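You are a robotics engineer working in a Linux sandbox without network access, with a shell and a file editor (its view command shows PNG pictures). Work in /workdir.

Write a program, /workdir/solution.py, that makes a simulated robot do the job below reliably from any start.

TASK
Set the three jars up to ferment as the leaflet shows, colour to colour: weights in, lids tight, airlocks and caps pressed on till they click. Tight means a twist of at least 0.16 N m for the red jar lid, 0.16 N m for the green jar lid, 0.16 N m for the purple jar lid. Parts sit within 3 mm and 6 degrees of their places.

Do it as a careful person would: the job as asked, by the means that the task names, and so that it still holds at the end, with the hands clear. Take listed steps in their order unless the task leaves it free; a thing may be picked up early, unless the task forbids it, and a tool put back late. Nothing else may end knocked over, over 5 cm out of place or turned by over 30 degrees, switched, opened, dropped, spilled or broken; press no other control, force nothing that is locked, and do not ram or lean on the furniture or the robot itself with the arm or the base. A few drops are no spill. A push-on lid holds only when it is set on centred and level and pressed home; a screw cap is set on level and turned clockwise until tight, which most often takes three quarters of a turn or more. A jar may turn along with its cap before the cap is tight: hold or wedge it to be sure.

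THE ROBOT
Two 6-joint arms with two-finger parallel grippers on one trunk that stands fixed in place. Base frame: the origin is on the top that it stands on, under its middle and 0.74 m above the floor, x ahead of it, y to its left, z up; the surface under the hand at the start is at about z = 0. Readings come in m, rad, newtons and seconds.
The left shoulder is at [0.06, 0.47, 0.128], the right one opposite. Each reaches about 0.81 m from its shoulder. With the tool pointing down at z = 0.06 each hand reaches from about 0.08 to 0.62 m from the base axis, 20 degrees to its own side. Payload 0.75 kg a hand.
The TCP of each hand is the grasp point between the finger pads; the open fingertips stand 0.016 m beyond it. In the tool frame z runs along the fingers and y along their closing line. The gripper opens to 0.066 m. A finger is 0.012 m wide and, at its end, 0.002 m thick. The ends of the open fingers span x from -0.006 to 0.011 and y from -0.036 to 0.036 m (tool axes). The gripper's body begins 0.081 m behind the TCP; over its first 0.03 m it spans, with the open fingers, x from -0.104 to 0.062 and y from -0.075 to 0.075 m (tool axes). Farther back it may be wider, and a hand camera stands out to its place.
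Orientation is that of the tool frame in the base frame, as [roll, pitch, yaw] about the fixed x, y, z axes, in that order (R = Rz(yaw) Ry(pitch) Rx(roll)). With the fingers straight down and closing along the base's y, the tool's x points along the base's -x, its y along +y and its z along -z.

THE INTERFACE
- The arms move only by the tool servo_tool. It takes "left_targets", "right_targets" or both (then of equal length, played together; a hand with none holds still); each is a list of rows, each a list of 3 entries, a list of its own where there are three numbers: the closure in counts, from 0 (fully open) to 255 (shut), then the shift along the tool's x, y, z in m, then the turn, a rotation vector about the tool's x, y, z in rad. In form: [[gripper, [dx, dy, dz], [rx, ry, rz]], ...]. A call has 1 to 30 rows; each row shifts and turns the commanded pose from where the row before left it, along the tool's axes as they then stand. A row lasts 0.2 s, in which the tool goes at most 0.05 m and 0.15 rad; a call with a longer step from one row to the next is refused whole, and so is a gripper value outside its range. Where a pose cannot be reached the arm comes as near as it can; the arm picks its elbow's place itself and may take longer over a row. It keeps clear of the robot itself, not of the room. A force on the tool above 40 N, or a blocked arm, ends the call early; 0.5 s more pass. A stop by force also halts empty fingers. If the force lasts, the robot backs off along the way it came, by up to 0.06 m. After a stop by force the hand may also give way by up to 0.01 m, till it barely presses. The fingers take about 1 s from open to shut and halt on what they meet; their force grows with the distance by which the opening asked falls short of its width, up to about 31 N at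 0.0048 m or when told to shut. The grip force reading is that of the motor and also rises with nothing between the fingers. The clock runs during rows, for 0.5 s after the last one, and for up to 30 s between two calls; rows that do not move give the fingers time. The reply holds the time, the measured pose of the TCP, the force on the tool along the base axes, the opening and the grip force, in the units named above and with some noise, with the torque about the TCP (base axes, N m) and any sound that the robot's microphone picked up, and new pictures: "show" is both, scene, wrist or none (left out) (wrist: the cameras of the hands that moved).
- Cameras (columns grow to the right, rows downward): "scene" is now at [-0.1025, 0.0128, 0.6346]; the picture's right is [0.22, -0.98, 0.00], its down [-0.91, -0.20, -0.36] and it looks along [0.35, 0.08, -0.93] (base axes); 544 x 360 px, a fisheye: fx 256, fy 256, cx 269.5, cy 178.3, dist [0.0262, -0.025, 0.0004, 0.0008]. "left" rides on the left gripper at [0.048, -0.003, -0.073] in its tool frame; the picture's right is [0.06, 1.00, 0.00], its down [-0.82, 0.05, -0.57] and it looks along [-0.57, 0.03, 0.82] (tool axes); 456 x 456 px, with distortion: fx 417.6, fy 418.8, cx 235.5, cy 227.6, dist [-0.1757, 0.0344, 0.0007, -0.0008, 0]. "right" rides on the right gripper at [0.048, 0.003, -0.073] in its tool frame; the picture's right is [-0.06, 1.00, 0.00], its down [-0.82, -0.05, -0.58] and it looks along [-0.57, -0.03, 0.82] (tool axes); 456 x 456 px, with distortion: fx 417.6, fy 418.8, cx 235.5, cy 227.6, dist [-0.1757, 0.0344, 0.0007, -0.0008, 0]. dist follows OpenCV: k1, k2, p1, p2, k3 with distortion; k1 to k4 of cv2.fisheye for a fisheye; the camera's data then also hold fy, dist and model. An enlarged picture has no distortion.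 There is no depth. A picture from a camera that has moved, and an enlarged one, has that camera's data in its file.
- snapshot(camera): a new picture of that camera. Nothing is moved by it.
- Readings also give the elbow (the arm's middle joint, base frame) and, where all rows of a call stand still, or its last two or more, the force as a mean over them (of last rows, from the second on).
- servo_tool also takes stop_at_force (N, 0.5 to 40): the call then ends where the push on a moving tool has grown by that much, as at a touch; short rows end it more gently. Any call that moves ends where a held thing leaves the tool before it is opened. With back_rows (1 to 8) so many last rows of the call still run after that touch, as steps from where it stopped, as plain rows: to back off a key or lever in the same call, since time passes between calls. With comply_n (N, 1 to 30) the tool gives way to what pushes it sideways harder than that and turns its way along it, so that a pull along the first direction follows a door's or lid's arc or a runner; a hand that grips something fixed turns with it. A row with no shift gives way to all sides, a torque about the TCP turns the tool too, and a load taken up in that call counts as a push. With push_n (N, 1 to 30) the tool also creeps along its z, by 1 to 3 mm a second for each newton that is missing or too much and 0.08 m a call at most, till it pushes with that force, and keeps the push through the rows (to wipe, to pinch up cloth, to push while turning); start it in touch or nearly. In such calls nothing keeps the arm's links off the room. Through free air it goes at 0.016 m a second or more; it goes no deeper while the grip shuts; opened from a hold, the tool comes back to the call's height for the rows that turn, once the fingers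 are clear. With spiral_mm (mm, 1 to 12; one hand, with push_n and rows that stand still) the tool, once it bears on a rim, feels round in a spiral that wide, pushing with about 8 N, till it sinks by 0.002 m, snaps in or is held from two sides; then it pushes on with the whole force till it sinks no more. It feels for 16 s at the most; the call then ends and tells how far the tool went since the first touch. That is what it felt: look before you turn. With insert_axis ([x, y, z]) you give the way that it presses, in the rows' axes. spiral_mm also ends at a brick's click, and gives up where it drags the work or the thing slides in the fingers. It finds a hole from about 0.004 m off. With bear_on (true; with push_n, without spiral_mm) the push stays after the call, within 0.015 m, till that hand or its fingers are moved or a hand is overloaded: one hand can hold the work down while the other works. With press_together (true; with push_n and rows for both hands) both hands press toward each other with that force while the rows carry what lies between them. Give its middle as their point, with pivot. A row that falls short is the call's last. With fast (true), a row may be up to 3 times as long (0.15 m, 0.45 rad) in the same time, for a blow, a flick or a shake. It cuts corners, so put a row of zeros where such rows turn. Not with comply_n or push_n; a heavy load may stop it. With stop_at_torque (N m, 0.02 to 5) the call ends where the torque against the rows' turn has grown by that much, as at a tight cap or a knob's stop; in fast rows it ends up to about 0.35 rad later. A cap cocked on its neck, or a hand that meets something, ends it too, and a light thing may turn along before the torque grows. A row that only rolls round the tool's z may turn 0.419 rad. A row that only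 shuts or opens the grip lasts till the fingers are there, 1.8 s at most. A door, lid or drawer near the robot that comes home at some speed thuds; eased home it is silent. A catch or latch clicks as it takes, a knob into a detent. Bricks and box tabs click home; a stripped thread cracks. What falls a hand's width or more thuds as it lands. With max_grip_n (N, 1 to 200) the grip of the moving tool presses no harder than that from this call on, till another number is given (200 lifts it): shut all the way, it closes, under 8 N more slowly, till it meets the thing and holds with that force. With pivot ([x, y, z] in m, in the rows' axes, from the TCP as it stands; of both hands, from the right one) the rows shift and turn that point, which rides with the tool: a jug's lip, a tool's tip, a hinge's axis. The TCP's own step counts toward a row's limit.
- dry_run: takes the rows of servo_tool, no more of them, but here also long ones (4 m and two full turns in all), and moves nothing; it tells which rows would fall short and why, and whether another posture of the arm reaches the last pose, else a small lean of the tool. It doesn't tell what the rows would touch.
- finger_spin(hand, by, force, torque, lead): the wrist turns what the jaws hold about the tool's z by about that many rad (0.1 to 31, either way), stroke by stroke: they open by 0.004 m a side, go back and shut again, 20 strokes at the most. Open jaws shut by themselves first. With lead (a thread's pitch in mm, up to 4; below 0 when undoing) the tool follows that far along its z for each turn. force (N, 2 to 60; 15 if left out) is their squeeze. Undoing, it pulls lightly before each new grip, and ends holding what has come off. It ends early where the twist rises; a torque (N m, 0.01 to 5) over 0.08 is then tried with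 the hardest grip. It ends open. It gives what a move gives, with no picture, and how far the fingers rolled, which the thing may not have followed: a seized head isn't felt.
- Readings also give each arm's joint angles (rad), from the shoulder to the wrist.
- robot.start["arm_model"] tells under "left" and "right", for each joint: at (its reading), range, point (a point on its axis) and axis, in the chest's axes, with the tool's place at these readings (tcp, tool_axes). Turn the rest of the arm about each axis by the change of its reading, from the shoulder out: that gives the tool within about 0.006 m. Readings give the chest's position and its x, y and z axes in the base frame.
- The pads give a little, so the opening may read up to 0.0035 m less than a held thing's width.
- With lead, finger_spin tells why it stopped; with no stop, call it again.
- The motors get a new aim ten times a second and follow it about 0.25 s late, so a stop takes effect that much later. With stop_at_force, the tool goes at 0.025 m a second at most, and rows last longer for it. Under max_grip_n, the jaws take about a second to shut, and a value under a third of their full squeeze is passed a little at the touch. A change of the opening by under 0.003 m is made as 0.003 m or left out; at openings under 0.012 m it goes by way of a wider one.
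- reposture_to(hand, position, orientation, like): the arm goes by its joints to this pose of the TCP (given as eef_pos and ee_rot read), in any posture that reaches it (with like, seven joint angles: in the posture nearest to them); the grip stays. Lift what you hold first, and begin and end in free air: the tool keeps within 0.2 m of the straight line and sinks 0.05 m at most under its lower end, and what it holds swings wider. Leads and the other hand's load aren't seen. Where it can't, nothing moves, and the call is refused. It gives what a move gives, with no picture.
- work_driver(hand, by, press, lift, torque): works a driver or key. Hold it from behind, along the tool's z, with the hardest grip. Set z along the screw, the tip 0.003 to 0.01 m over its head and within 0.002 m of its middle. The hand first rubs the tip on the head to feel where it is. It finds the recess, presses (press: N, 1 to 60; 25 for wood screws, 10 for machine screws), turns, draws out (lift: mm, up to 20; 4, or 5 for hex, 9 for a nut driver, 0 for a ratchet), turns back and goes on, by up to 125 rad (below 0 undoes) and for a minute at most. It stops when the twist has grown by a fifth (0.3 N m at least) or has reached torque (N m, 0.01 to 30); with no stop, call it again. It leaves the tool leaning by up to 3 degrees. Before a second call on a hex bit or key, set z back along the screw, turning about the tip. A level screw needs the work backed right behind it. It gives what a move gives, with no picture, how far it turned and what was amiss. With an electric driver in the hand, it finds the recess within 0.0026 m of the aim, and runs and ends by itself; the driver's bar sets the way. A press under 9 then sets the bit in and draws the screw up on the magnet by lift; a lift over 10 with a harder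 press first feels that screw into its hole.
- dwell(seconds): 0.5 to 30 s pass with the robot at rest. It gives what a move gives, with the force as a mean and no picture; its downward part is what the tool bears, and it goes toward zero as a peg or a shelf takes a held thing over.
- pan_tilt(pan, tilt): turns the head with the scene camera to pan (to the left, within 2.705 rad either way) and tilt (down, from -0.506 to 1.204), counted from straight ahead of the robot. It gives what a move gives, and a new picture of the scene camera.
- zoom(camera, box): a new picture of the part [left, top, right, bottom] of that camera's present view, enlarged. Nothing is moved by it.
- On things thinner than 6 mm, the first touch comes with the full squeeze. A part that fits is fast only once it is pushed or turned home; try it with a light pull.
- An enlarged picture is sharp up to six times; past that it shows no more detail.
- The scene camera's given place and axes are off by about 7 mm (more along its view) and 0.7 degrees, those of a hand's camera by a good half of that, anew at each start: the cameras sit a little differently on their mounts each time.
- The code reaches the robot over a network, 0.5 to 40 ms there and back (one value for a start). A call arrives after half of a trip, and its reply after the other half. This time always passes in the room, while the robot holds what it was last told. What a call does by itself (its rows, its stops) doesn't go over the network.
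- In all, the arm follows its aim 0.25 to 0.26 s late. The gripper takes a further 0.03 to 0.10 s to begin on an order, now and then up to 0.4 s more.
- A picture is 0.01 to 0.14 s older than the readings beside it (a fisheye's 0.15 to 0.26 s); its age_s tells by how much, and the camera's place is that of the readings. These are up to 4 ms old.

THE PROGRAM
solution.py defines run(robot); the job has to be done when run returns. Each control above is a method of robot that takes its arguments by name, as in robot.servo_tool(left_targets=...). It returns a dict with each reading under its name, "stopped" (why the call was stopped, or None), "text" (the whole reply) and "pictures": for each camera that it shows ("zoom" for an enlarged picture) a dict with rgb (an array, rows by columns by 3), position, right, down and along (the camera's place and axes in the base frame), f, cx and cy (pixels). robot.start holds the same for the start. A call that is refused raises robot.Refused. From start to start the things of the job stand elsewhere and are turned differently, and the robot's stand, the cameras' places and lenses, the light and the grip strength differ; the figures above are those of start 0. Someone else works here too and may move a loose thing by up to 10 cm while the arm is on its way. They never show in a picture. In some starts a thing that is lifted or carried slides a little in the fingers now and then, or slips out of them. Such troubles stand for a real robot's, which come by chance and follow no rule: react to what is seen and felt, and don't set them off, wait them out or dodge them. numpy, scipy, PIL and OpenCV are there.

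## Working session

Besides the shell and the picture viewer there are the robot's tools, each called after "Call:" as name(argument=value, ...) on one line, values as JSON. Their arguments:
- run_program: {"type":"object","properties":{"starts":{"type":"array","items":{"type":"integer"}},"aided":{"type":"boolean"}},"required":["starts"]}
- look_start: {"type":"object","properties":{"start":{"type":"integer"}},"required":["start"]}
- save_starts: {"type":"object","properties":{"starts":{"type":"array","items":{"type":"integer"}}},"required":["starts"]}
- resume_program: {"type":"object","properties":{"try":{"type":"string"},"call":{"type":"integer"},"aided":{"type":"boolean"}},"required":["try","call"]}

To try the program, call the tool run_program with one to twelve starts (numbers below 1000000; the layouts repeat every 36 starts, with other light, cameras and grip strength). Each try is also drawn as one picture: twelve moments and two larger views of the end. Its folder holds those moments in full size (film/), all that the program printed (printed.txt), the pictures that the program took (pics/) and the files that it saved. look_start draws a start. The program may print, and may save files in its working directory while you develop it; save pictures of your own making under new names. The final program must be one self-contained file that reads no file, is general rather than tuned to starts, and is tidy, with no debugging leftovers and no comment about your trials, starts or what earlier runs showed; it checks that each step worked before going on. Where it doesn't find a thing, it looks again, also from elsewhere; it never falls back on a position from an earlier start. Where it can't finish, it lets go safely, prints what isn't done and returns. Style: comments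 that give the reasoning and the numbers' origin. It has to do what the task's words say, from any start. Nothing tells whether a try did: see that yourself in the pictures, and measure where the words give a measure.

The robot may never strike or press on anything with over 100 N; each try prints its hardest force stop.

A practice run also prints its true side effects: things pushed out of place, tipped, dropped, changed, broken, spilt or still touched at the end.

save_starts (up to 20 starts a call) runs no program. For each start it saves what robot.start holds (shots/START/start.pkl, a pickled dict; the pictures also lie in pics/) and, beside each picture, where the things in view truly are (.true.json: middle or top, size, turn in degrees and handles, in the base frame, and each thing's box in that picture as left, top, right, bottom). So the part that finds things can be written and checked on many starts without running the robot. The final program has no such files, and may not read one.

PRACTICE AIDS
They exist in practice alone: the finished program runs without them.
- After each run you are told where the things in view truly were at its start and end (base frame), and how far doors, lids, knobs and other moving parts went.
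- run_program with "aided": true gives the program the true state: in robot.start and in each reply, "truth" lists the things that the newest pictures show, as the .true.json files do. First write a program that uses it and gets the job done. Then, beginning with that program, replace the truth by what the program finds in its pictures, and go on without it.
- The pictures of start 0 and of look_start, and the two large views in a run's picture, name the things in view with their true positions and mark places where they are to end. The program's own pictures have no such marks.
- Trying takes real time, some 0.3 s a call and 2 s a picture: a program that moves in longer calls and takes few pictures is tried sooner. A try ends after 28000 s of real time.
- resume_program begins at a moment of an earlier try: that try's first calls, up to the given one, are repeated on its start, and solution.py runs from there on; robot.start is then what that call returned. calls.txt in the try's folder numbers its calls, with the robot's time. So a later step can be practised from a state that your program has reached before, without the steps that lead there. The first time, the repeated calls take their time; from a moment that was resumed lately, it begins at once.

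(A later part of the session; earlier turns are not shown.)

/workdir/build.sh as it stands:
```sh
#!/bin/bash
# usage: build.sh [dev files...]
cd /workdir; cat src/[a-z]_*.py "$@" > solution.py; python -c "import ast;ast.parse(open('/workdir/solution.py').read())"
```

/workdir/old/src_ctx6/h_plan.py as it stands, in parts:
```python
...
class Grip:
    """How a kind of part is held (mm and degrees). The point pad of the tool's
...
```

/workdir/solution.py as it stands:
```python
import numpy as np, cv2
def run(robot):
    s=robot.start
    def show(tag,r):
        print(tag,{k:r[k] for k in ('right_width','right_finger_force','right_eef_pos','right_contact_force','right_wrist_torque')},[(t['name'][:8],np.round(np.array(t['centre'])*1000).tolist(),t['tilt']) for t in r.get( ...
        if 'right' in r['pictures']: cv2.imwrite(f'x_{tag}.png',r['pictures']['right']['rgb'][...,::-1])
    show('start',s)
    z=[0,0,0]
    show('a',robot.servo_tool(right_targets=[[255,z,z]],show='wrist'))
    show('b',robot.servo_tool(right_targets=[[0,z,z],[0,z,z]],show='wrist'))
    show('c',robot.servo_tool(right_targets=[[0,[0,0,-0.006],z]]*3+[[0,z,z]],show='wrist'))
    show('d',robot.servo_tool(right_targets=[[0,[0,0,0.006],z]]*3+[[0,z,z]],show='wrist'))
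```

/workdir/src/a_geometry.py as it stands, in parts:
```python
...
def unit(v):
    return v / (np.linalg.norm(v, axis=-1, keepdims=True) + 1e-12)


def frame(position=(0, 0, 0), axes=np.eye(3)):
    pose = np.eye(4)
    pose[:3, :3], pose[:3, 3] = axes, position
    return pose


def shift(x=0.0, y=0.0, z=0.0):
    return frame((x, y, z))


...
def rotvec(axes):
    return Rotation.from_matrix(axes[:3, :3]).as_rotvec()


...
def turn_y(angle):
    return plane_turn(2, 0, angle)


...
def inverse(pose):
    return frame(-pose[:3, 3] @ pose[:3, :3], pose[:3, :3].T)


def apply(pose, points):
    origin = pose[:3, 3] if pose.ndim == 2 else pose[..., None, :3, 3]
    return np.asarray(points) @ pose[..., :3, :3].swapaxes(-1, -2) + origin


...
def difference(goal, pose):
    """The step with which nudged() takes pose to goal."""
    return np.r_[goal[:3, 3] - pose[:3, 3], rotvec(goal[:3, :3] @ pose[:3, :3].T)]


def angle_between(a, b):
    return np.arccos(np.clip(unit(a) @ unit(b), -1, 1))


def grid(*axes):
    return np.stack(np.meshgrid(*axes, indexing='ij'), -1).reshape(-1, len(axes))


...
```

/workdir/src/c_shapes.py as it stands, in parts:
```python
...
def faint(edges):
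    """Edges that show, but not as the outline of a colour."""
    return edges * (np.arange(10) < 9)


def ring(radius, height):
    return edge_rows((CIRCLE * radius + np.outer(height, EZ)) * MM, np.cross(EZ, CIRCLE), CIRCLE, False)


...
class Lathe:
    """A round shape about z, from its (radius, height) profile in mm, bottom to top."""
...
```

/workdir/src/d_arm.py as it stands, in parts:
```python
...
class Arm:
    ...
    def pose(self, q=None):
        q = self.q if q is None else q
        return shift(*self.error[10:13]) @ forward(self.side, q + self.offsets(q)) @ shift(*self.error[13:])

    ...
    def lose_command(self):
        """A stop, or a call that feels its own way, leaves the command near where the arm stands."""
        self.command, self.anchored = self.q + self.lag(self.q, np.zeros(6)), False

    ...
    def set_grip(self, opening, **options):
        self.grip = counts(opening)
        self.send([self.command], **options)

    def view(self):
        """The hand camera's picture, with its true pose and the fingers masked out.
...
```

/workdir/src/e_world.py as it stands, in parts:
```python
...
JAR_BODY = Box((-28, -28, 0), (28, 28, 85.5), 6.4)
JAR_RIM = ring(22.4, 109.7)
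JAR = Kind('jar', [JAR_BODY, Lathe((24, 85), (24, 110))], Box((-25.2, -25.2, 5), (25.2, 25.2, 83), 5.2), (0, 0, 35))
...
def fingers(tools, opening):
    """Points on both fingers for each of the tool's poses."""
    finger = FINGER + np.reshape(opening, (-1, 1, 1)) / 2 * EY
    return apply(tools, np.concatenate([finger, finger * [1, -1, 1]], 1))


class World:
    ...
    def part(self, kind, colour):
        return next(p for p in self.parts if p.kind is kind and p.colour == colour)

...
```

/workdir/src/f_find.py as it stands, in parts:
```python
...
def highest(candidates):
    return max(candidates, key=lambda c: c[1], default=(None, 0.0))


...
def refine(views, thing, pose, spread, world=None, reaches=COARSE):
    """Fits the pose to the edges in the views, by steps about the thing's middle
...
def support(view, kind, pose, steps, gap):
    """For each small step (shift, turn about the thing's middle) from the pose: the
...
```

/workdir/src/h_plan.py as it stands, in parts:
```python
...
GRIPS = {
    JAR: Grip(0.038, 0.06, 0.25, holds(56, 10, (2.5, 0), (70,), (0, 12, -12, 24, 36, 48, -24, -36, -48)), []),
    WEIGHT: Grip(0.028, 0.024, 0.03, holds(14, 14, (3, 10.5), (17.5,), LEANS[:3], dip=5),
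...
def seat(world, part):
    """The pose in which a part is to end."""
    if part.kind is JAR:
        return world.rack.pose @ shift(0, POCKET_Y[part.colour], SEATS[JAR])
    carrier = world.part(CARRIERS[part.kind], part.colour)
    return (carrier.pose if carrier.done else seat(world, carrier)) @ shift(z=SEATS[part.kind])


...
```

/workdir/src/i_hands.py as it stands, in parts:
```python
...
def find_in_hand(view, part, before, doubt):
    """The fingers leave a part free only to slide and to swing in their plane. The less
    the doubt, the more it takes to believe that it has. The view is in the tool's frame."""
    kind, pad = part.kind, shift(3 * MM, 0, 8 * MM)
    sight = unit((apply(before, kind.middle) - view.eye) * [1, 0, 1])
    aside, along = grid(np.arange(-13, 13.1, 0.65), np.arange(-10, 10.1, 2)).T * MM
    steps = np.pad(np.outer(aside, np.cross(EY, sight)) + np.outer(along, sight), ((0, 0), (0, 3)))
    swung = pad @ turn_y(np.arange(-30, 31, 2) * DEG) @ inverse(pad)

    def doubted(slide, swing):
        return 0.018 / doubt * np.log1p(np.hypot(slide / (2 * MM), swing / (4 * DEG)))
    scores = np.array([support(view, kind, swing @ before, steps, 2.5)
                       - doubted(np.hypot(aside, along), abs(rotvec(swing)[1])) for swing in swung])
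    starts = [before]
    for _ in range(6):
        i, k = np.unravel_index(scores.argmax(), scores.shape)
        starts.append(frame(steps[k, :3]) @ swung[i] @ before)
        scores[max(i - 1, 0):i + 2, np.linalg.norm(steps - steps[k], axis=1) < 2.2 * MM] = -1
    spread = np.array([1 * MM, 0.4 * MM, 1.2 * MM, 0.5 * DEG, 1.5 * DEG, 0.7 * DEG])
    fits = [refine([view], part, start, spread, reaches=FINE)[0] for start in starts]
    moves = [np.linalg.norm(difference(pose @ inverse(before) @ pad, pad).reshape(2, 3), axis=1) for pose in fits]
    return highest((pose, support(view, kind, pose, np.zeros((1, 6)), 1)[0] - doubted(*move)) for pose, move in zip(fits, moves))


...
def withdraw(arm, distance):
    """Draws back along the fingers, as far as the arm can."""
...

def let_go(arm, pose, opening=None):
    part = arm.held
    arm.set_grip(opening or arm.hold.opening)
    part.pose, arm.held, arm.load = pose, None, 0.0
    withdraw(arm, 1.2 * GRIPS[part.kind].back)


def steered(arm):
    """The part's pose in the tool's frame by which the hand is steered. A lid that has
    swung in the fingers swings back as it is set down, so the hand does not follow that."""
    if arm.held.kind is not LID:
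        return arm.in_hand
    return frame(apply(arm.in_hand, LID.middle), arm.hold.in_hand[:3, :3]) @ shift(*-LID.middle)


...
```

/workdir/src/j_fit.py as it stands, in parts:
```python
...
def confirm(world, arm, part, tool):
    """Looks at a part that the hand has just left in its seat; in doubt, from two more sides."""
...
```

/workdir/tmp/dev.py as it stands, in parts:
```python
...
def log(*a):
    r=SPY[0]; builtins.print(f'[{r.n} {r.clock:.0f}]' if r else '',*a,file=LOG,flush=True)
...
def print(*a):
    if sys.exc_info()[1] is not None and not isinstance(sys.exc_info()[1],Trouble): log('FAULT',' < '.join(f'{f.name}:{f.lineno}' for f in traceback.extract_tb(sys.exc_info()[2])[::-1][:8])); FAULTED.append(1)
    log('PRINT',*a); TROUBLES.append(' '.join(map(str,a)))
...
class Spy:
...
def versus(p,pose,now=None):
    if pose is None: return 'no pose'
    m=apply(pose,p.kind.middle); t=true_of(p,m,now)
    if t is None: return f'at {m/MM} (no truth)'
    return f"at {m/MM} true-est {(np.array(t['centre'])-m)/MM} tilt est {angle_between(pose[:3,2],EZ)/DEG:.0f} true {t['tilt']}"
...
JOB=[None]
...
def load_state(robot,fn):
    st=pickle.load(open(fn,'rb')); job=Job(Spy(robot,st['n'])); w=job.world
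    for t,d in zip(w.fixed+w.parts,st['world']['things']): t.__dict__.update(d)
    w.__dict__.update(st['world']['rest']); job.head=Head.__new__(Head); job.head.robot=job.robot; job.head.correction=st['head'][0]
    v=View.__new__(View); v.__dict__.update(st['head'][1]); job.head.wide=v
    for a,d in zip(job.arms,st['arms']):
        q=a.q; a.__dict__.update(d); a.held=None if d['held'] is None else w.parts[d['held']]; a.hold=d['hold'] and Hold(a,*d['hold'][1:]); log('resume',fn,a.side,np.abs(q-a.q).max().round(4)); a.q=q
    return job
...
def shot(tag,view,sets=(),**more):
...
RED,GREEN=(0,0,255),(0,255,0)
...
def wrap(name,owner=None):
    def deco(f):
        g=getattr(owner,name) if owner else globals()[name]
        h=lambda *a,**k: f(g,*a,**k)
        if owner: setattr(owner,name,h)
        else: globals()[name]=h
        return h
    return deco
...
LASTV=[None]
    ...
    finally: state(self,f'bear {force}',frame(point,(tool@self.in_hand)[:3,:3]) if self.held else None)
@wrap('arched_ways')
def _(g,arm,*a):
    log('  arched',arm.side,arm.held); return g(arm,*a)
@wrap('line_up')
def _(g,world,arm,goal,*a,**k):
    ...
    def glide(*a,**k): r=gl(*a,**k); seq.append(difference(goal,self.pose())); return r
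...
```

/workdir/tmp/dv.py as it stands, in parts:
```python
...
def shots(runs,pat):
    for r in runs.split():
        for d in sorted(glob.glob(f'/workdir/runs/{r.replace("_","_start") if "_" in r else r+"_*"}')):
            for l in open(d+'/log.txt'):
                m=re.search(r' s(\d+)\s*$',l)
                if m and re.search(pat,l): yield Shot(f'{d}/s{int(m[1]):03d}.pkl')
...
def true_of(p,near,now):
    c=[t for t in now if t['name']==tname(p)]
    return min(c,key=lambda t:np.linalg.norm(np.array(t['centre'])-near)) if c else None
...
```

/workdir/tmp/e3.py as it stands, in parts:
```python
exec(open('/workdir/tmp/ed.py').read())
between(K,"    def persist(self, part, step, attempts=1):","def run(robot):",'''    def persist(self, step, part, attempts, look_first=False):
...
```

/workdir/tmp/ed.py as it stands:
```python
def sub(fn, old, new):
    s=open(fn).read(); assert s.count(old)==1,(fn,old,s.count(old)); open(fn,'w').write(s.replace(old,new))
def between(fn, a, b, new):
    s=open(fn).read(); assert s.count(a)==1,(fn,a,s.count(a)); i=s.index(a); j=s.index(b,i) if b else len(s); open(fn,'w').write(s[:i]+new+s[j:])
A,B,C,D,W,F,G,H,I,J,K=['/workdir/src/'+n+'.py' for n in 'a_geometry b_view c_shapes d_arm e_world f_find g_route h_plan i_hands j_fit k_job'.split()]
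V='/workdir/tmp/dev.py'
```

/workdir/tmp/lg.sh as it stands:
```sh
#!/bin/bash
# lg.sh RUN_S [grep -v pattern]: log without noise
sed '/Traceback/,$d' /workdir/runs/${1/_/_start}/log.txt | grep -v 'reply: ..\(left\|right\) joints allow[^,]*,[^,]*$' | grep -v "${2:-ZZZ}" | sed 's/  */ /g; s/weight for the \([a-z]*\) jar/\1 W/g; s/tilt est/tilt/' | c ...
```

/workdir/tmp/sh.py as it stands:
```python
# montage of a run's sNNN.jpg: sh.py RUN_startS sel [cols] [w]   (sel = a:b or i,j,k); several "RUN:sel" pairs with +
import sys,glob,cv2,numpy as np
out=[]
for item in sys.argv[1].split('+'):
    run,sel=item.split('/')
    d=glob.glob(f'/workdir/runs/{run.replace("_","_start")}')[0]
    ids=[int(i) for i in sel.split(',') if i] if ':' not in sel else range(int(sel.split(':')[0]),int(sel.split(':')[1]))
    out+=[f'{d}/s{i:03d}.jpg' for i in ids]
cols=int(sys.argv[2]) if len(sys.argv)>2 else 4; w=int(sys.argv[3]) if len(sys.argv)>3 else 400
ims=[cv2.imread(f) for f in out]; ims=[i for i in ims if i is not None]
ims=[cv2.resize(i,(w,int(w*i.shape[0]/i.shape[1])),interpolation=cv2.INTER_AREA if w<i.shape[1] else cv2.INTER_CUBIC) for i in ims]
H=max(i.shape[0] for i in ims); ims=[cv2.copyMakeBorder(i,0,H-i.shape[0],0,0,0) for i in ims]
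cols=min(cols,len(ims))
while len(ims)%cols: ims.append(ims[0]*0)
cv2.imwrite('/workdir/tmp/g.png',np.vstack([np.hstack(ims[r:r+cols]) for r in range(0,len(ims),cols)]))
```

```bash
cd /workdir; cat > tmp/e1.py <<'E'
exec(open('/workdir/tmp/ed.py').read())
sub(I,"""    aside, along = grid(np.arange(-13, 13.1, 0.65), np.arange(-10, 10.1, 2)).T * MM
""","""    # A jar is heavy and tall, so it may slide a long way and still be held.
    reach = 26 if kind is JAR else 13
    aside, along = grid(np.arange(-reach, reach + 0.1, 0.65), np.arange(-10, reach - 2, 2)).T * MM
""")
E
python tmp/e1.py; cat > tmp/an101.py <<'E'
exec(open('/workdir/tmp/dv.py').read())
res=[]
for s in shots(sys.argv[1],r'hold \w+ jar w'):
    arm=s.arm; part=arm.held; v=s.view; T=arm.pose()
    t=true_of(part,apply(T@arm.in_hand,JAR.middle),v.truth)
    if t is None: continue
    v.pose=v.mount; t0=time.time()
    new,sc=find_in_hand(v,part,s.before,0.7)
    f=lambda p:(np.linalg.norm(apply(T@p,JAR.middle)-t['centre'])/MM,abs(angle_between((T@p)[:3,2],EZ)/DEG-t['tilt']))
    o,n=f(arm.in_hand),f(new); res.append((*o,*n))
    if max(o[0],n[0])>3.2 or max(o[1],n[1])>2.5: print(s.name,'old %.1f %.1f new %.1f %.1f sc %.2f'%(*o,*n,sc),'%.1fs'%(time.time()-t0))
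res=np.array(res); print(len(res),res.mean(0),res.max(0))
E
(python tmp/an101.py "037" > tmp/o1.txt &  python tmp/an101.py "036 032_26 032_24" > tmp/o2.txt; wait); cat tmp/o1.txt tmp/o2.txt
```

```text
037_23/7 old 4.3 1.1 new 4.3 1.1 sc 0.55 0.9s
037_23/13 old 7.1 3.6 new 7.1 3.6 sc 0.68 1.2s
037_23/14 old 5.0 0.3 new 5.0 0.3 sc 0.64 1.2s
037_23/15 old 5.4 3.6 new 5.4 3.6 sc 0.71 1.0s
037_23/16 old 3.7 1.7 new 11.6 0.3 sc 0.61 1.1s
037_23/17 old 4.8 1.3 new 4.8 1.3 sc 0.69 1.2s
037_23/18 old 3.9 3.8 new 3.9 3.8 sc 0.72 1.0s
037_29/9 old 3.4 0.6 new 3.4 0.6 sc 0.71 0.8s
037_29/10 old 3.5 0.8 new 3.5 0.8 sc 0.73 0.8s
037_33/5 old 18.4 10.9 new 2.7 0.3 sc 0.68 0.8s
037_33/6 old 20.1 15.5 new 20.1 15.5 sc 0.66 1.0s
037_33/7 old 11.2 14.6 new 11.2 14.6 sc 0.62 0.8s
037_33/8 old 12.0 14.7 new 12.0 14.7 sc 0.55 0.8s
037_33/9 old 8.6 11.8 new 8.6 11.8 sc 0.60 0.7s
037_33/10 old 8.6 17.3 new 8.6 17.3 sc 0.59 0.7s
037_33/11 old 7.9 16.3 new 7.9 16.3 sc 0.61 0.8s
037_33/12 old 7.1 15.7 new 7.1 15.7 sc 0.62 0.7s
037_33/13 old 5.9 14.1 new 7.5 15.0 sc 0.57 0.7s
037_33/14 old 4.8 17.1 new 4.8 17.1 sc 0.62 0.7s
037_33/15 old 4.2 16.7 new 4.5 16.5 sc 0.62 0.6s
037_33/16 old 4.1 16.0 new 4.1 16.0 sc 0.61 0.7s
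037_33/17 old 5.5 14.8 new 5.5 14.8 sc 0.59 0.7s
037_33/18 old 4.1 13.6 new 4.1 13.6 sc 0.60 0.7s
037_33/19 old 3.2 8.8 new 1.4 1.1 sc 0.68 0.7s
037_33/20 old 4.5 1.4 new 4.5 1.4 sc 0.65 0.7s
037_33/21 old 5.3 13.2 new 5.3 13.2 sc 0.59 0.8s
117 [2.54 2.55 2.47 2.39] [20.05 17.3  20.05 17.3 ]
036_11/7 old 3.6 3.4 new 3.6 3.4 sc 0.72 1.3s
036_11/8 old 4.0 1.2 new 6.3 1.0 sc 0.71 1.0s
036_14/10 old 1.3 3.6 new 1.3 3.6 sc 0.73 1.0s
036_19/9 old 2.7 3.7 new 2.7 3.7 sc 0.68 0.9s
036_19/10 old 4.1 0.3 new 4.1 0.3 sc 0.67 1.0s
032_24/17 old 4.3 0.3 new 4.3 0.3 sc 0.71 0.8s
032_24/18 old 3.2 0.5 new 3.2 0.5 sc 0.74 0.7s
032_24/19 old 3.4 0.5 new 3.4 0.5 sc 0.72 0.7s
032_24/20 old 3.8 0.5 new 3.3 0.3 sc 0.73 0.7s
114 [1.75 0.59 1.77 0.59] [4.31 3.66 6.29 3.66]
```

```bash
cd /workdir; tmp/lg.sh 037_23 | grep -n "jar" | sed -n 1,30p | cut -c1-200; python tmp/sh.py 037_23/7,13,14,15,16,17 3 456
```

```text
43:[86 199] ======== fit purple jar (state 86) cpu 38
45:[95 208] changed: purple jar lid [ 459.3 -179.2 11. ] tilt 0 from [ 428.1 -144.3 11. ]
47:[95 208] pick purple jar right tilt 12 open 66 h 62 cost 0.3 cpu 39
49:[97 216] sight purple jar chg [ 0.4 -0.1 -0.4] at [197.8 21.1 54.6] true-est [-2.2 -0.2 0.4] tilt 0 true 0 s6
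50:[105 227] hold purple jar w=55.7 sc 0.56 chg [-0.4 0.5 2.2] [-0.7 -1.5 -1.4] at [196.2 21.7 62.2] true-est [-2.6 -2.8 1.8] tilt 1 true 0 s7
51:[107 233] hold purple jar w=55.7 sc 0.53 chg [ 3.1 -0.1 -3.3] [-0.2 1.6 0.1] at [ 343.6 -206.5 103.8] true-est [ 0.8 -1. -0.8] tilt 2 true 2 s8
52:[111 237] hold purple jar w=55.7 sc 0.59 chg [-0.4 -0.3 0.3] [ 0.2 -0. -0.4] at [ 348.3 -204.8 101. ] true-est [ 0. -0.8 -1. ] tilt 0 true 1 s9
58:[117 246] let go purple jar off [0.4 1.3 0.9] [ 0.1 -0.4 0.2] F [ 0. -0. -6.] Tz 0.03 w 55.7
59:[121 252] confirm purple jar True [-5.2 1.1 5.7] [0.3 1.8] at [ 347.4 -205.6 65. ] true-est [0. 0. 0.] tilt 0 true 0 turned 0 s10
60:[121 252] ======== fit green jar (state 121) cpu 41
62:[130 255] changed: jar of beets [ 347.4 -205.6 65. ] tilt 0 from [195.6 20.9 55. ]
64:[130 255] pick green jar left tilt 36 open 66 h 63 cost 1.1 cpu 42
66:[133 265] sight green jar chg [-2.7 0.7 0.2] at [191.2 200.7 55.2] true-est [ 0.8 -0.8 -0.2] tilt 0 true 0 s11
67:[139 274] hold green jar w=55.7 sc 0.66 chg [ 0.4 -0.3 -0. ] [ 0.2 0.1 -0.1] at [191.3 201.8 66.4] true-est [ 0.7 -0.9 -0.4] tilt 1 true 0 s12
68:[141 281] hold green jar w=55.7 sc 0.68 chg [-2.7 -0.2 -4.7] [ 0.1 -5.1 0.1] at [ 346.9 -100.6 105. ] true-est [ 0.1 1. -7. ] tilt 5 true 1 s13
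69:[143 283] hold green jar w=55.7 sc 0.64 chg [ 1.2 -0. 2.4] [-0.4 6.4 -0. ] at [345.9 -99.7 98.9] true-est [ 0.1 1.2 -4.9] tilt 6 true 6 s14
70:[145 286] hold green jar w=55.7 sc 0.71 chg [-0.3 -0.2 -0.7] [ 0.2 -5.2 0.6] at [348.1 -99.6 101.3] true-est [-0.1 1.1 -5.3] tilt 5 true 1 s15
71:[148 289] hold green jar w=55.7 sc 0.59 chg [0.4 0.2 1.1] [-0. 2.8 -0.6] at [ 347.4 -101. 98.4] true-est [-0.5 1.5 -3.4] tilt 3 true 5 s16
72:[151 292] hold green jar w=55.7 sc 0.69 chg [-0.2 0.1 -1. ] [ 0.2 3.4 -0.3] at [ 346.8 -100.2 99.5] true-est [ 0.2 1.6 -4.5] tilt 3 true 2 s17
73:[153 294] hold green jar w=55.7 sc 0.71 chg [ 0.7 -0.3 1.1] [-0.2 -5.1 -0.1] at [ 346.7 -100.2 97.6] true-est [ 0.3 1.6 -3.6] tilt 5 true 1 s18
79:[162 305] let go green jar off [ 0. -4.4 4.3] [ -0.9 -1.1 -89.9] F [ 10. -16. -1.] Tz -0.16 w 55.7
80:[166 311] confirm green jar True [ 0.1 2. -0.9] [ 0.7 -1.2] at [ 347. -100.6 65. ] true-est [0. 0. 0.] tilt 0 true 0 turned 0 s19
81:[166 311] ======== fit red jar (state 166) cpu 45
83:[175 317] changed: jar of pickles [ 347. -100.6 65. ] tilt 0 from [192. 199.9 55. ]
85:[175 317] pick red jar left tilt 12 open 66 h 62 cost 0.5 cpu 46
87:[177 323] sight red jar chg [-0.5 1.6 0.1] at [305.8 319.6 55.2] true-est [-0.2 0.7 -0.2] tilt 0 true 0 s20
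88:[182 332] hold red jar w=55.7 sc 0.68 chg [ 0.8 -0.7 0.2] [ 0.1 0.8 -0.7] at [306.6 322. 66.9] true-est [-1. 0.3 -0.9] tilt 1 true 0 s21
89:[184 339] hold red jar w=55.7 sc 0.68 chg [ 0.5 -0.1 -0.3] [0. 0.3 0.8] at [345.6 5. 99.6] true-est [ 0.1 0.4 -0.6] tilt 1 true 0 s22
90:[189 343] hold red jar w=55.7 sc 0.69 chg [-0.1 -0.1 0.1] [-0.4 -1.9 -0.3] at [347.8 3.8 98.8] true-est [-0.2 0.6 -0.8] tilt 2 true 1 s23
91:[193 347] hold red jar w=55.7 sc 0.68 chg [ 0.2 -0. 0.1] [-0.1 0.5 -0.1] at [346.2 4.8 100.6] true-est [ 0.4 0.7 -0.6] tilt 1 true 1 s24
```

View /workdir/tmp/g.png

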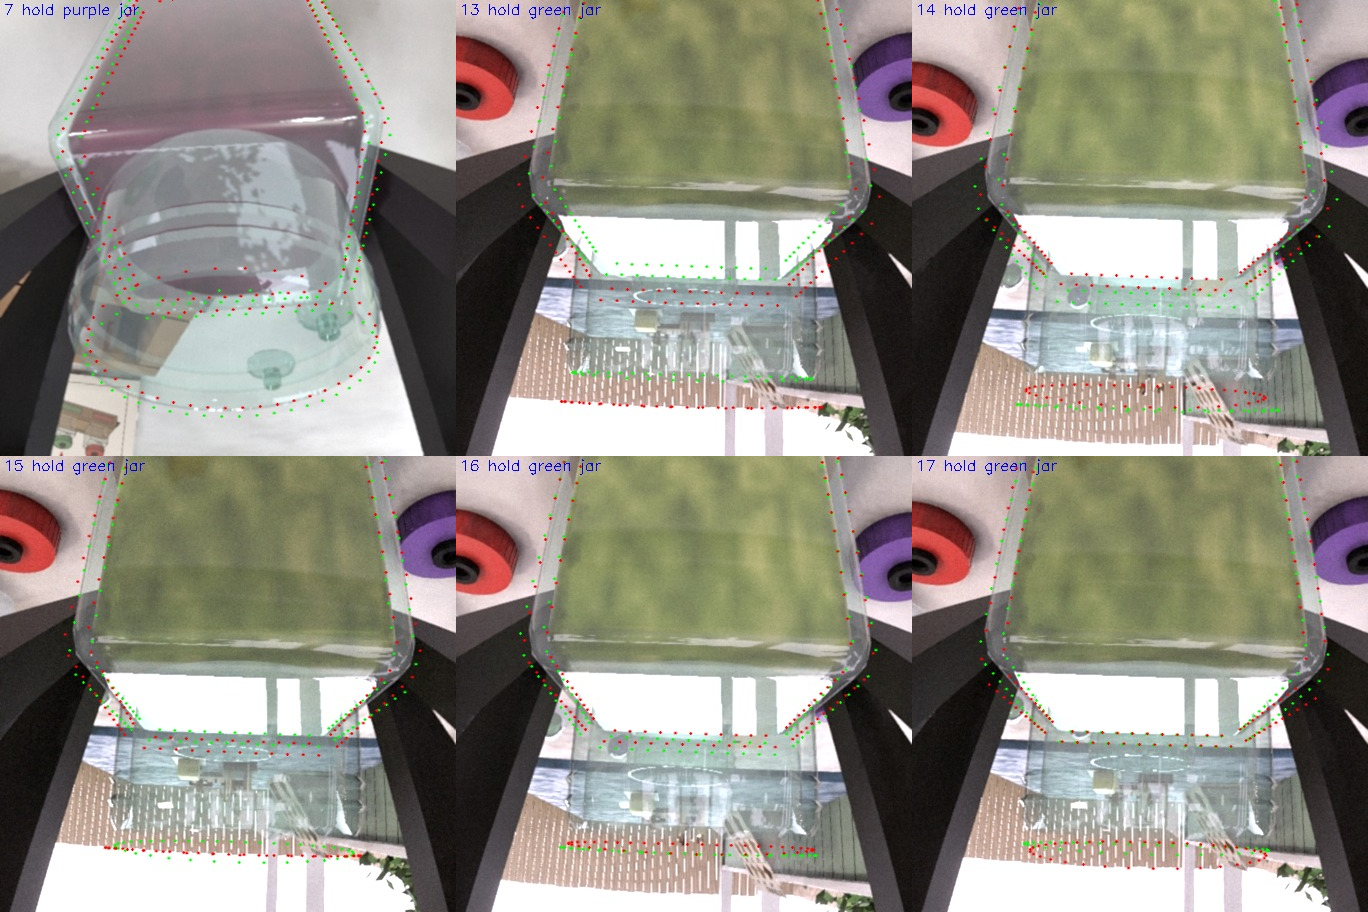

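```bash
cd /workdir; cat > tmp/an102.py <<'E'
exec(open('/workdir/tmp/dv.py').read())
def variant(view, part, before, doubt, K, SP, base):
    kind, pad = part.kind, shift(3 * MM, 0, 8 * MM)
    aside, along = grid(np.arange(-6.5, 6.6, 0.65), np.arange(-4, 26, 0.8)).T * MM
    down=unit(-before[:3,2]*[1,0,1])
    steps = np.pad(np.outer(aside, np.cross(EY, down)) + np.outer(along, down), ((0, 0), (0, 3)))
    swung = pad @ turn_y(np.arange(-20, 21, 2) * DEG) @ inverse(pad)
    def doubted(slide, swing):
        return base / doubt * np.log1p(np.hypot(slide / (2 * MM), K*swing / (4 * DEG)))
    scores = np.array([support(view, kind, swing @ before, steps, 2.5) - doubted(np.hypot(aside, along), abs(rotvec(swing)[1])) for swing in swung])
    starts = [before]
    for _ in range(6):
        i, k = np.unravel_index(scores.argmax(), scores.shape)
        starts.append(frame(steps[k, :3]) @ swung[i] @ before)
        scores[max(i - 1, 0):i + 2, np.linalg.norm(steps - steps[k], axis=1) < 2.2 * MM] = -1
    spread = np.array([1 * MM, 0.4 * MM, 1.2 * MM, 0.5 * DEG, SP * DEG, 0.7 * DEG])
    fits = [refine([view], part, start, spread, reaches=FINE)[0] for start in starts]
    moves = [np.linalg.norm(difference(pose @ inverse(before) @ pad, pad).reshape(2, 3), axis=1) for pose in fits]
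    return highest((pose, support(view, kind, pose, np.zeros((1, 6)), 1)[0] - doubted(*move)) for pose, move in zip(fits, moves))
V=[(1,1.5,.018),(5,0.5,.018),(15,0.3,.018)]
res=[];last=None;cur=None
for s in shots(sys.argv[1],r'hold \w+ jar w'):
    arm=s.arm; part=arm.held; v=s.view; T=arm.pose()
    t=true_of(part,apply(T@arm.in_hand,JAR.middle),v.truth)
    if last is None or np.abs(last-s.before).max()>1e-9: cur=[s.before]*(len(V)+1)
    last=arm.in_hand
    v.pose=v.mount
    cur=[variant(v,part,c,0.7,*p)[0] for c,p in zip(cur,V)]+[find_in_hand(v,part,cur[-1],0.7)[0]]
    if t is None: continue
    f=lambda p:(np.linalg.norm(apply(T@p,JAR.middle)-t['centre'])/MM,abs(angle_between((T@p)[:3,2],EZ)/DEG-t['tilt']))
    r=np.array([f(p) for p in [arm.in_hand]+cur]); res.append(r)
    if r[:,0].max()>3.5 or r[:,1].max()>3: print(s.name,'true tilt',t['tilt'],'  '.join('%4.1f/%4.1f'%tuple(x) for x in r))
res=np.array(res); print(len(res),res.mean(0).ravel(),res.max(0).ravel())
E
(python tmp/an102.py "037 032_26" > tmp/o1.txt &  python tmp/an102.py "036 032_24 035_3" > tmp/o2.txt; wait); cat tmp/o1.txt tmp/o2.txt
```

```text
037_23/7 true tilt 0  4.3/ 1.1   4.4/ 1.1   2.6/ 0.8   4.9/ 0.1   4.3/ 1.1
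037_23/9 true tilt 1  1.2/ 0.8   3.9/ 0.3   1.3/ 0.2   4.7/ 0.4   1.2/ 0.8
037_23/13 true tilt 1  7.1/ 3.6   2.2/ 0.6   2.2/ 0.6   2.2/ 0.6   7.1/ 3.6
037_23/14 true tilt 6  5.0/ 0.3   1.8/ 2.1   1.8/ 2.0   2.1/ 0.9   5.0/ 0.3
037_23/15 true tilt 1  5.4/ 3.6   7.4/ 3.7   7.4/ 3.6   2.1/ 0.3   5.4/ 3.6
037_23/16 true tilt 5  3.7/ 1.7  12.2/ 6.8  12.2/ 6.8   1.6/ 0.5  11.6/ 0.3
037_23/17 true tilt 2  4.8/ 1.3  16.7/ 9.4  16.7/ 9.4   4.5/ 0.3   4.8/ 1.3
037_23/18 true tilt 1  3.9/ 3.8  18.4/ 9.7  18.4/ 9.6   3.9/ 3.8   3.8/ 3.9
037_33/5 true tilt 6 18.4/10.9   2.1/ 0.1   2.1/ 0.1   2.6/ 0.3   2.7/ 0.3
037_33/6 true tilt 8 20.1/15.5   1.4/ 0.5   1.9/ 0.4   1.2/ 2.3   1.5/ 0.0
037_33/7 true tilt 32 11.2/14.6   1.9/ 0.1   2.0/ 0.3   1.5/ 1.7   1.9/ 0.4
037_33/8 true tilt 15 12.0/14.7   1.8/ 0.4   1.8/ 0.7   1.8/ 0.4   2.0/ 0.4
037_33/9 true tilt 15  8.6/11.8   1.7/ 0.3   1.7/ 0.3   1.7/ 0.2   1.7/ 0.3
037_33/10 true tilt 18  8.6/17.3   1.9/ 0.1   1.9/ 0.1   1.9/ 0.1   2.0/ 0.1
037_33/11 true tilt 17  7.9/16.3   2.0/ 0.5   2.0/ 0.5   2.1/ 0.5   2.1/ 0.5
037_33/12 true tilt 18  7.1/15.7   2.0/ 0.4   2.0/ 0.4   2.0/ 0.4   2.0/ 0.4
037_33/13 true tilt 16  5.9/14.1   2.0/ 0.1   2.0/ 0.1   2.0/ 0.1   2.0/ 0.1
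037_33/14 true tilt 18  4.8/17.1   1.9/ 0.2   1.9/ 0.2   1.9/ 0.2   1.9/ 0.2
037_33/15 true tilt 17  4.2/16.7   1.2/ 0.2   1.3/ 0.2   1.3/ 0.2   1.3/ 0.2
037_33/16 true tilt 17  4.1/16.0   1.4/ 0.2   1.4/ 0.2   1.4/ 0.2   1.4/ 0.3
037_33/17 true tilt 17  5.5/14.8   1.7/ 0.5   1.7/ 0.5   1.7/ 0.5   1.7/ 0.5
037_33/18 true tilt 20  4.1/13.6   1.5/ 0.3   1.5/ 0.3   1.5/ 0.3   1.6/ 0.3
037_33/19 true tilt 13  3.2/ 8.8   1.3/ 0.2   1.4/ 0.2   1.4/ 0.1   1.4/ 0.2
037_33/20 true tilt 8  4.5/ 1.4   1.8/ 0.5   1.8/ 0.5   1.8/ 0.6   1.9/ 0.2
037_33/21 true tilt 15  5.3/13.2   2.1/ 0.3   2.1/ 0.3   2.1/ 0.3   2.1/ 0.3
126 [2.49 2.4  1.92 0.67 1.86 0.67 1.58 0.5  1.72 0.58] [20.05 17.3  18.44  9.68 18.42  9.62  4.86  3.83 11.57  3.92]
036_11/7 true tilt 4  3.6/ 3.4   4.0/ 1.2   4.0/ 1.2   4.0/ 1.2   3.5/ 2.7
036_11/8 true tilt 3  4.0/ 1.2   4.0/ 1.1   4.0/ 1.2   4.4/ 1.2   6.6/ 2.3
036_14/10 true tilt 1  1.3/ 3.6   1.3/ 3.6   1.5/ 0.6   1.3/ 0.6   1.3/ 3.6
036_19/9 true tilt 1  2.7/ 3.7   2.7/ 3.6   2.7/ 3.6   1.3/ 0.1   2.7/ 3.7
036_19/10 true tilt 4  4.1/ 0.3   4.4/ 0.8   4.4/ 0.9   4.1/ 0.2   4.1/ 0.3
036_19/11 true tilt 0  2.1/ 1.8   2.3/ 4.6   2.2/ 1.4   2.2/ 4.5   2.1/ 1.8
032_24/17 true tilt 0  4.3/ 0.3   4.3/ 0.3   4.3/ 0.3   4.3/ 0.3   4.3/ 0.3
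032_24/20 true tilt 1  3.8/ 0.5   3.6/ 0.4   3.6/ 0.4   3.8/ 0.5   3.3/ 0.3
035_3/9 true tilt 1  3.5/ 0.8   3.5/ 0.8   3.5/ 0.9   3.5/ 0.5   3.5/ 0.8
035_3/14 true tilt 0  3.9/ 1.8   3.9/ 1.9   4.8/ 0.6   3.8/ 0.5   3.9/ 1.8
114 [1.81 0.64 1.79 0.63 1.83 0.53 1.79 0.5  1.82 0.63] [4.31 3.66 4.43 4.64 4.78 3.62 4.38 4.53 6.58 3.66]
```

```bash
cd /workdir; cat > tmp/e1.py <<'E'
exec(open('/workdir/tmp/ed.py').read())
sub(I,"""    sight = unit((apply(before, kind.middle) - view.eye) * [1, 0, 1])
    # A jar is heavy and tall, so it may slide a long way and still be held.
    reach = 26 if kind is JAR else 13
    aside, along = grid(np.arange(-reach, reach + 0.1, 0.65), np.arange(-10, reach - 2, 2)).T * MM
    steps = np.pad(np.outer(aside, np.cross(EY, sight)) + np.outer(along, sight), ((0, 0), (0, 3)))
""","""    if kind is JAR:
        # A jar hangs by its weight: it may slide far along its axis, but hardly swings.
        way, aside, along, steady = -before[:3, 2], np.arange(-6.5, 6.6, 0.65), np.arange(-4, 26, 0.8), 16
    else:
        # Along the line of sight a slide shows less, so the steps may be longer.
        way, aside, along, steady = apply(before, kind.middle) - view.eye, np.arange(-13, 13.1, 0.65), np.arange(-10, 11, 2), 1
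    way, (aside, along) = unit(way * [1, 0, 1]), grid(aside, along).T * MM
    steps = np.pad(np.outer(aside, np.cross(EY, way)) + np.outer(along, way), ((0, 0), (0, 3)))
""")
sub(I,"swing / (4 * DEG)))","steady * swing / (4 * DEG)))")
sub(I,"0.5 * DEG, 1.5 * DEG, 0.7 * DEG])\n    fits","0.5 * DEG, 1.5 * DEG / steady ** 0.5, 0.7 * DEG])\n    fits")
E
python tmp/e1.py; cat > tmp/an102.py <<'E'
exec(open('/workdir/tmp/dv.py').read())
RIM0=JAR_RIM.copy()
NECK=Lathe((24,88),(24,108))
def edges(mode):
    def f(eye):
        rows=JAR.look.edges(eye); rim=RIM0[::2] if mode&1 else RIM0
        more=[]
        if mode&2:
            n=NECK.edges(eye); more=[faint(n[np.abs(n[:,5])>0.9])]
        return np.vstack([rows,faint(JAR_BODY.edges(eye)),rim,*more])
    return f
res=[];last=None;cur=None
for s in shots(sys.argv[1],r'hold \w+ jar w'):
    arm=s.arm; part=arm.held; v=s.view; T=arm.pose()
    t=true_of(part,apply(T@arm.in_hand,JAR.middle),v.truth)
    if last is None or np.abs(last-s.before).max()>1e-9: cur=[s.before]*4
    last=arm.in_hand
    v.pose=v.mount
    for m in range(4):
        JAR.edges=edges(m); cur[m]=find_in_hand(v,part,cur[m],0.7)[0]
    if t is None: continue
    f=lambda p:(np.linalg.norm(apply(T@p,JAR.middle)-t['centre'])/MM,abs(angle_between((T@p)[:3,2],EZ)/DEG-t['tilt']))
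    r=np.array([f(p) for p in [arm.in_hand]+cur]); res.append(r)
    if r[1:,0].max()>3.5 or r[1:,1].max()>3: print(s.name,'true tilt',t['tilt'],'  '.join('%4.1f/%4.1f'%tuple(x) for x in r))
res=np.array(res); print(len(res),res.mean(0).ravel(),res.max(0).ravel())
E
(timeout 560 python tmp/an102.py "037" > tmp/o1.txt & timeout 560 python tmp/an102.py "036 032_26" > tmp/o2.txt; wait); cat tmp/o1.txt tmp/o2.txt
```

```text
037_23/7 true tilt 0  4.3/ 1.1   2.5/ 0.8   2.1/ 0.7   4.9/ 0.1   4.9/ 0.0
037_23/8 true tilt 2  1.5/ 0.1   0.9/ 0.1   0.9/ 0.0   4.3/ 0.5   1.4/ 0.3
037_23/9 true tilt 1  1.2/ 0.8   1.3/ 0.2   1.3/ 0.2   4.6/ 0.1   2.3/ 0.3
037_23/13 true tilt 1  7.1/ 3.6   2.2/ 0.6   5.6/ 0.8   2.3/ 0.5   2.5/ 0.4
037_23/14 true tilt 6  5.0/ 0.3   1.8/ 2.0   4.7/ 1.4   2.2/ 0.8   2.2/ 0.6
037_23/15 true tilt 1  5.4/ 3.6   7.3/ 3.6   4.4/ 0.4   2.2/ 0.2   4.7/ 0.2
037_23/16 true tilt 5  3.7/ 1.7  12.2/ 6.8   4.0/ 0.8   1.7/ 0.5   4.1/ 0.1
037_23/17 true tilt 2  4.8/ 1.3  16.7/ 9.4   4.4/ 0.7   5.0/ 1.8   4.5/ 0.1
037_23/18 true tilt 1  3.9/ 3.8  18.1/ 7.9   2.5/ 0.2   2.6/ 0.8   5.0/ 0.4
037_27/3 true tilt 1  1.2/ 0.1   2.6/ 0.3   0.4/ 0.5   3.0/ 0.4   3.8/ 0.2
037_29/9 true tilt 1  3.4/ 0.6   3.4/ 0.5   3.4/ 0.7   3.4/ 0.4   5.9/ 0.1
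037_29/10 true tilt 1  3.5/ 0.8   3.5/ 0.8   3.5/ 0.8   3.5/ 0.7   3.7/ 0.2
037_29/15 true tilt 3  1.1/ 0.6   1.3/ 1.3   1.4/ 1.4   4.1/ 0.5   1.6/ 0.4
037_29/16 true tilt 0  1.4/ 0.1   1.4/ 0.4   1.6/ 0.5   4.4/ 0.5   1.4/ 0.4
117 [2.54 2.55 1.88 0.7  1.58 0.46 1.64 0.46 1.68 0.41] [20.05 17.3  18.11  9.37  5.61  1.65  4.98  1.83  5.86  1.22]
036_11/7 true tilt 4  3.6/ 3.4   4.2/ 1.1   4.1/ 1.1   4.1/ 1.1   4.2/ 1.0
036_11/8 true tilt 3  4.0/ 1.2   4.0/ 1.2   4.0/ 1.3   4.3/ 1.0   4.2/ 0.6
036_19/9 true tilt 1  2.7/ 3.7   1.4/ 0.1   1.3/ 0.1   2.3/ 3.7   1.6/ 0.5
036_19/10 true tilt 4  4.1/ 0.3   4.1/ 0.3   4.1/ 0.2   4.4/ 1.2   4.4/ 1.0
036_19/11 true tilt 0  2.1/ 1.8   1.8/ 0.2   4.0/ 0.8   2.5/ 0.4   4.2/ 1.8
036_25/6 true tilt 1  2.6/ 0.3   2.7/ 0.2   2.7/ 0.2   2.5/ 0.4   4.0/ 0.3
102 [1.62 0.62 1.6  0.42 1.61 0.46 1.62 0.46 1.68 0.48] [4.14 3.66 4.16 1.56 4.15 1.63 4.44 3.65 4.44 1.82]
```

```bash
cd /workdir; cat > tmp/e1.py <<'E'
exec(open('/workdir/tmp/ed.py').read())
sub(W,"JAR_RIM = ring(22.4, 109.7)","JAR_RIM = ring(22.4, 109.7)[::2]")
sub(H,"JAR: Grip(0.038,","JAR: Grip(0.048,")
sub(I,'''def let_go(arm, pose, opening=None):
    part = arm.held
    arm.set_grip(opening or arm.hold.opening)
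    part.pose, arm.held, arm.load = pose, None, 0.0
    withdraw(arm, 1.2 * GRIPS[part.kind].back)
''','''def clings(arm, part, tool):
    """Whether a part that was let go at that pose of the tool has come along on one of the fingers."""
    view = arm.view()
    view.pose = view.mount
    steps = np.pad(grid(np.arange(-3, 3.1), np.arange(-8, 8.1), np.arange(-3, 3.1, 1.5)) * MM, ((0, 0), (0, 3)))
    along, behind = (support(view, part.kind, pose, steps, 2.5).max()
                     for pose in (arm.in_hand, inverse(arm.pose()) @ tool @ arm.in_hand))
    return along > behind + 0.02


def let_go(arm, pose, opening=None):
    """Opens the fingers and leaves the part at that pose (None: unknown). At first they draw back
    by only half a pocket's depth, so that a jar that comes along can be set back and stripped off."""
    part, tool, first = arm.held, arm.pose(), 14 * MM
    part.pose, arm.held, arm.load = pose, None, 0.0
    arm.set_grip(opening or arm.hold.opening)
    withdraw(arm, first)
    for deeper in (2, 3, 4, 5):
        if pose is None or not clings(arm, part, tool):
            break
        arm.glide(tool @ shift(z=deeper * MM), 0.004, learn=False)
        withdraw(arm, first + deeper * MM)
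    withdraw(arm, 1.2 * GRIPS[part.kind].back - first)
''')
E
python tmp/e1.py; python - <<'E'
s=open('/workdir/tmp/dev.py').read()
a=s.index("@wrap('arched_ways')"); b=s.index("@wrap('line_up')")
s=s[:a]+'''@wrap('clings')
def _(g,arm,part,tool):
    sc=[]; sup=support
    def spy(*a): r=sup(*a); sc.append(r.max()); return r
    globals()['support']=spy
    try: r=g(arm,part,tool)
    finally: globals()['support']=sup
    v=LASTV[0]; b=inverse(arm.pose())@tool
    log('  clings' if not r else '  CLINGS',part,'along %.2f behind %.2f'%tuple(sc),'rise %.0f'%(b[2,3]/MM),versus(part,part.pose),shot(f'cling {part}',v,[(part.kind,arm.in_hand,RED),(part.kind,b@arm.in_hand,GREEN)],side=arm.side,tool=tool,part=JOB[0].world.parts.index(part))); return r
'''+s[b:]
open('/workdir/tmp/dev.py','w').write(s)
E
cat > tmp/dev_cling.py <<'E'

def experiment(robot):
    job=load_state(robot,'/workdir/runs/037_start35/state_508.pkl'); w=job.world
    D=pickle.load(open('/workdir/runs/037_start35/s064.pkl','rb'))
    for a,d in zip(job.arms,D['arms']):
        q,o=a.q,a.opening; a.__dict__.update(d); a.held=None if d['held'] is None else w.parts[d['held']]; a.hold=d['hold'] and Hold(a,*d['hold'][1:]); a.q,a.opening=q,o
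    arm=job.arms[1]; arm.command=pickle.load(open('/workdir/runs/037_start35/moves.pkl','rb'))[1][-1][5]; arm.lose_command(); arm.in_hand=steered(arm)
    part=arm.held; tool=arm.pose()
    let_go(arm,seat(w,part)); part.fast=True
    confirm(w,arm,part,tool); job.use()
    builtins.print(open('log.txt').read())
def verdict(job): return ''
E
./build.sh tmp/dev.py tmp/dev_cling.py
```

```text
(no output)
```

Call:
resume_program(try="037_start35", call=611, aided=true)

```text
start 35: the program crashed; ended at 1068 s after 0 calls; force stops 0; side effects: ferment purple lid is still touched; picture: runs/040_start35/film.png
truly, at the start (base frame, m): jar of peppers middle [0.514, 0.472, 0.055], turned 131.0 degrees; glass weight middle [0.508, 0.385, 0.012], turned -2.0 degrees; jar of pickles middle [0.226, 0.349, 0.055], turned -69.0 degrees; glass weight middle [0.367, 0.371, 0.012], turned 149.0 degrees; jar of beets middle [0.362, 0.543, 0.055], turned -34.0 degrees; glass weight middle [0.582, 0.267, 0.012], turned -19.0 degrees; red jar lid middle [0.33, -0.419, 0.011], turned 78.0 degrees; red airlock middle [0.426, -0.03, 0.016], turned -132.0 degrees; red airlock cap middle [0.157, 0.152, 0.007], turned 141.0 degrees; green jar lid middle [0.244, -0.26, 0.011], turned -97.0 degrees; green airlock middle [0.491, -0.031, 0.016], turned 110.0 degrees; green airlock cap middle [0.036, -0.103, 0.007], turned 56.0 degrees; purple jar lid middle [0.248, 0.016, 0.011], turned 73.0 degrees; purple airlock middle [0.483, 0.127, 0.016], turned -89.0 degrees; purple airlock cap middle [0.127, 0.019, 0.007], turned -14.0 degrees; airlock block middle [0.42, -0.275, 0.011], turned -90.0 degrees
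truly, at the end (base frame, m): jar of peppers middle [0.35, 0.155, 0.065], turned -2.0 degrees; jar of pickles middle [0.35, 0.05, 0.065], turned 178.0 degrees; jar of beets middle [0.35, -0.055, 0.065], turned 178.0 degrees; glass weight middle [0.349, -0.055, 0.106], turned -145.0 degrees; red jar lid middle [0.35, 0.155, 0.118], turned 27.0 degrees; red airlock middle [0.224, -0.106, 0.016], turned -129.0 degrees; red airlock cap middle [0.157, 0.152, 0.007], turned 141.0 degrees; green jar lid middle [0.35, 0.05, 0.118], turned 127.0 degrees; green airlock cap middle [0.036, -0.103, 0.007], turned 56.0 degrees; purple jar lid middle [0.35, -0.055, 0.118], turned -166.0 degrees; purple airlock middle [0.483, 0.127, 0.016], turned -89.0 degrees; purple airlock cap middle [0.127, 0.019, 0.007], turned -14.0 degrees; airlock block middle [0.42, -0.275, 0.011], turned -90.0 degrees; leaflet middle [0.638, 0.005, 0.133], turned -88.0 degrees
Traceback (most recent call last):
  File "solution.py", line 2500, in run
    s=f'calls {SPY[0].n} pics {SPY[0].pics} cpu {time.process_time():.0f} MB {resource.getrusage(0).ru_maxrss//1024} troubles {len(TROUBLES)-1} faults {len(FAULTED)} | {(TROUBLES or [""])[-1][:150]} | {v}'
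               ^^^^^^^^
AttributeError: 'NoneType' object has no attribute 'n'
```

```bash
cd /workdir; cat runs/040_start35/log.txt; ls runs/037_start35/state*
```

```text
 Traceback (most recent call last):
  File "solution.py", line 2495, in run
    experiment(robot)
    ~~~~~~~~~~^^^^^^^
  File "solution.py", line 2504, in experiment
    job=load_state(robot,'/workdir/runs/037_start35/state_508.pkl'); w=job.world
  File "solution.py", line 2333, in load_state
    st=pickle.load(open(fn,'rb')); job=Job(Spy(robot,st['n'])); w=job.world
                   ~~~~^^^^^^^^^
FileNotFoundError: [Errno 2] No such file or directory: '/workdir/runs/037_start35/state_508.pkl'

runs/037_start35/state_135.pkl
runs/037_start35/state_169.pkl
runs/037_start35/state_208.pkl
runs/037_start35/state_264.pkl
runs/037_start35/state_299.pkl
runs/037_start35/state_337.pkl
runs/037_start35/state_417.pkl
runs/037_start35/state_499.pkl
runs/037_start35/state_720.pkl
runs/037_start35/state_782.pkl
runs/037_start35/state_822.pkl
runs/037_start35/state_859.pkl
runs/037_start35/state_95.pkl
```

```bash
cd /workdir; sed -i 's/state_508/state_499/' tmp/dev_cling.py; ./build.sh tmp/dev.py tmp/dev_cling.py
```

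```text
(no output)
```

Call:
resume_program(try="037_start35", call=611, aided=true)

```text
start 35: the program ran to its end; ended at 1082 s after 8 calls; force stops 0; side effects: none; picture: runs/041_start35/film.png
truly, at the start (base frame, m): jar of peppers middle [0.514, 0.472, 0.055], turned 131.0 degrees; glass weight middle [0.508, 0.385, 0.012], turned -2.0 degrees; jar of pickles middle [0.226, 0.349, 0.055], turned -69.0 degrees; glass weight middle [0.367, 0.371, 0.012], turned 149.0 degrees; jar of beets middle [0.362, 0.543, 0.055], turned -34.0 degrees; glass weight middle [0.582, 0.267, 0.012], turned -19.0 degrees; red jar lid middle [0.33, -0.419, 0.011], turned 78.0 degrees; red airlock middle [0.426, -0.03, 0.016], turned -132.0 degrees; red airlock cap middle [0.157, 0.152, 0.007], turned 141.0 degrees; green jar lid middle [0.244, -0.26, 0.011], turned -97.0 degrees; green airlock middle [0.491, -0.031, 0.016], turned 110.0 degrees; green airlock cap middle [0.036, -0.103, 0.007], turned 56.0 degrees; purple jar lid middle [0.248, 0.016, 0.011], turned 73.0 degrees; purple airlock middle [0.483, 0.127, 0.016], turned -89.0 degrees; purple airlock cap middle [0.127, 0.019, 0.007], turned -14.0 degrees; airlock block middle [0.42, -0.275, 0.011], turned -90.0 degrees
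truly, at the end (base frame, m): jar of peppers middle [0.35, 0.155, 0.065], turned -2.0 degrees; jar of pickles middle [0.35, 0.05, 0.065], turned 178.0 degrees; jar of beets middle [0.35, -0.055, 0.065], turned 179.0 degrees; red jar lid middle [0.35, 0.155, 0.118], turned 27.0 degrees; red airlock middle [0.224, -0.106, 0.016], turned -129.0 degrees; red airlock cap middle [0.157, 0.152, 0.007], turned 141.0 degrees; green jar lid middle [0.35, 0.05, 0.118], turned 127.0 degrees; green airlock middle [0.491, -0.031, 0.016], turned 110.0 degrees; green airlock cap middle [0.036, -0.103, 0.007], turned 56.0 degrees; purple jar lid middle [0.35, -0.055, 0.118], turned -165.0 degrees; purple airlock middle [0.483, 0.127, 0.016], turned -89.0 degrees; purple airlock cap middle [0.127, 0.019, 0.007], turned -14.0 degrees
[499 1068] resume /workdir/runs/037_start35/state_499.pkl left 1.4338
[499 1068] resume /workdir/runs/037_start35/state_499.pkl right 2.0529
[499 1068]    let go purple lid off [ 0.1 -0.6 -1. ] [  0.1  -0.2 172.7] F [ 5.  8. -0.] Tz 0.00 w 54.2
[503 1072]   clings purple lid along 0.52 behind 0.82 rise 18 at [346.  -52.3 117. ] true-est [0. 0. 1.] tilt est 0 true 0 s0
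[506 1075]   confirm purple lid True [-0.   0.1  1.3] [ 0.1 -0.7] at [346.  -52.3 117. ] true-est [0. 0. 1.] tilt est 0 true 0 turned 0 s1

calls 507 pics 2 cpu 1 MB 102 troubles -1 faults 0 |  |
```

```bash
cd /workdir; sed -i 's/arm.lose_command(); arm.in_hand/arm.lose_command(); arm.anchored=True; arm.in_hand/' tmp/dev_cling.py; ./build.sh tmp/dev.py tmp/dev_cling.py
```

```text
(no output)
```

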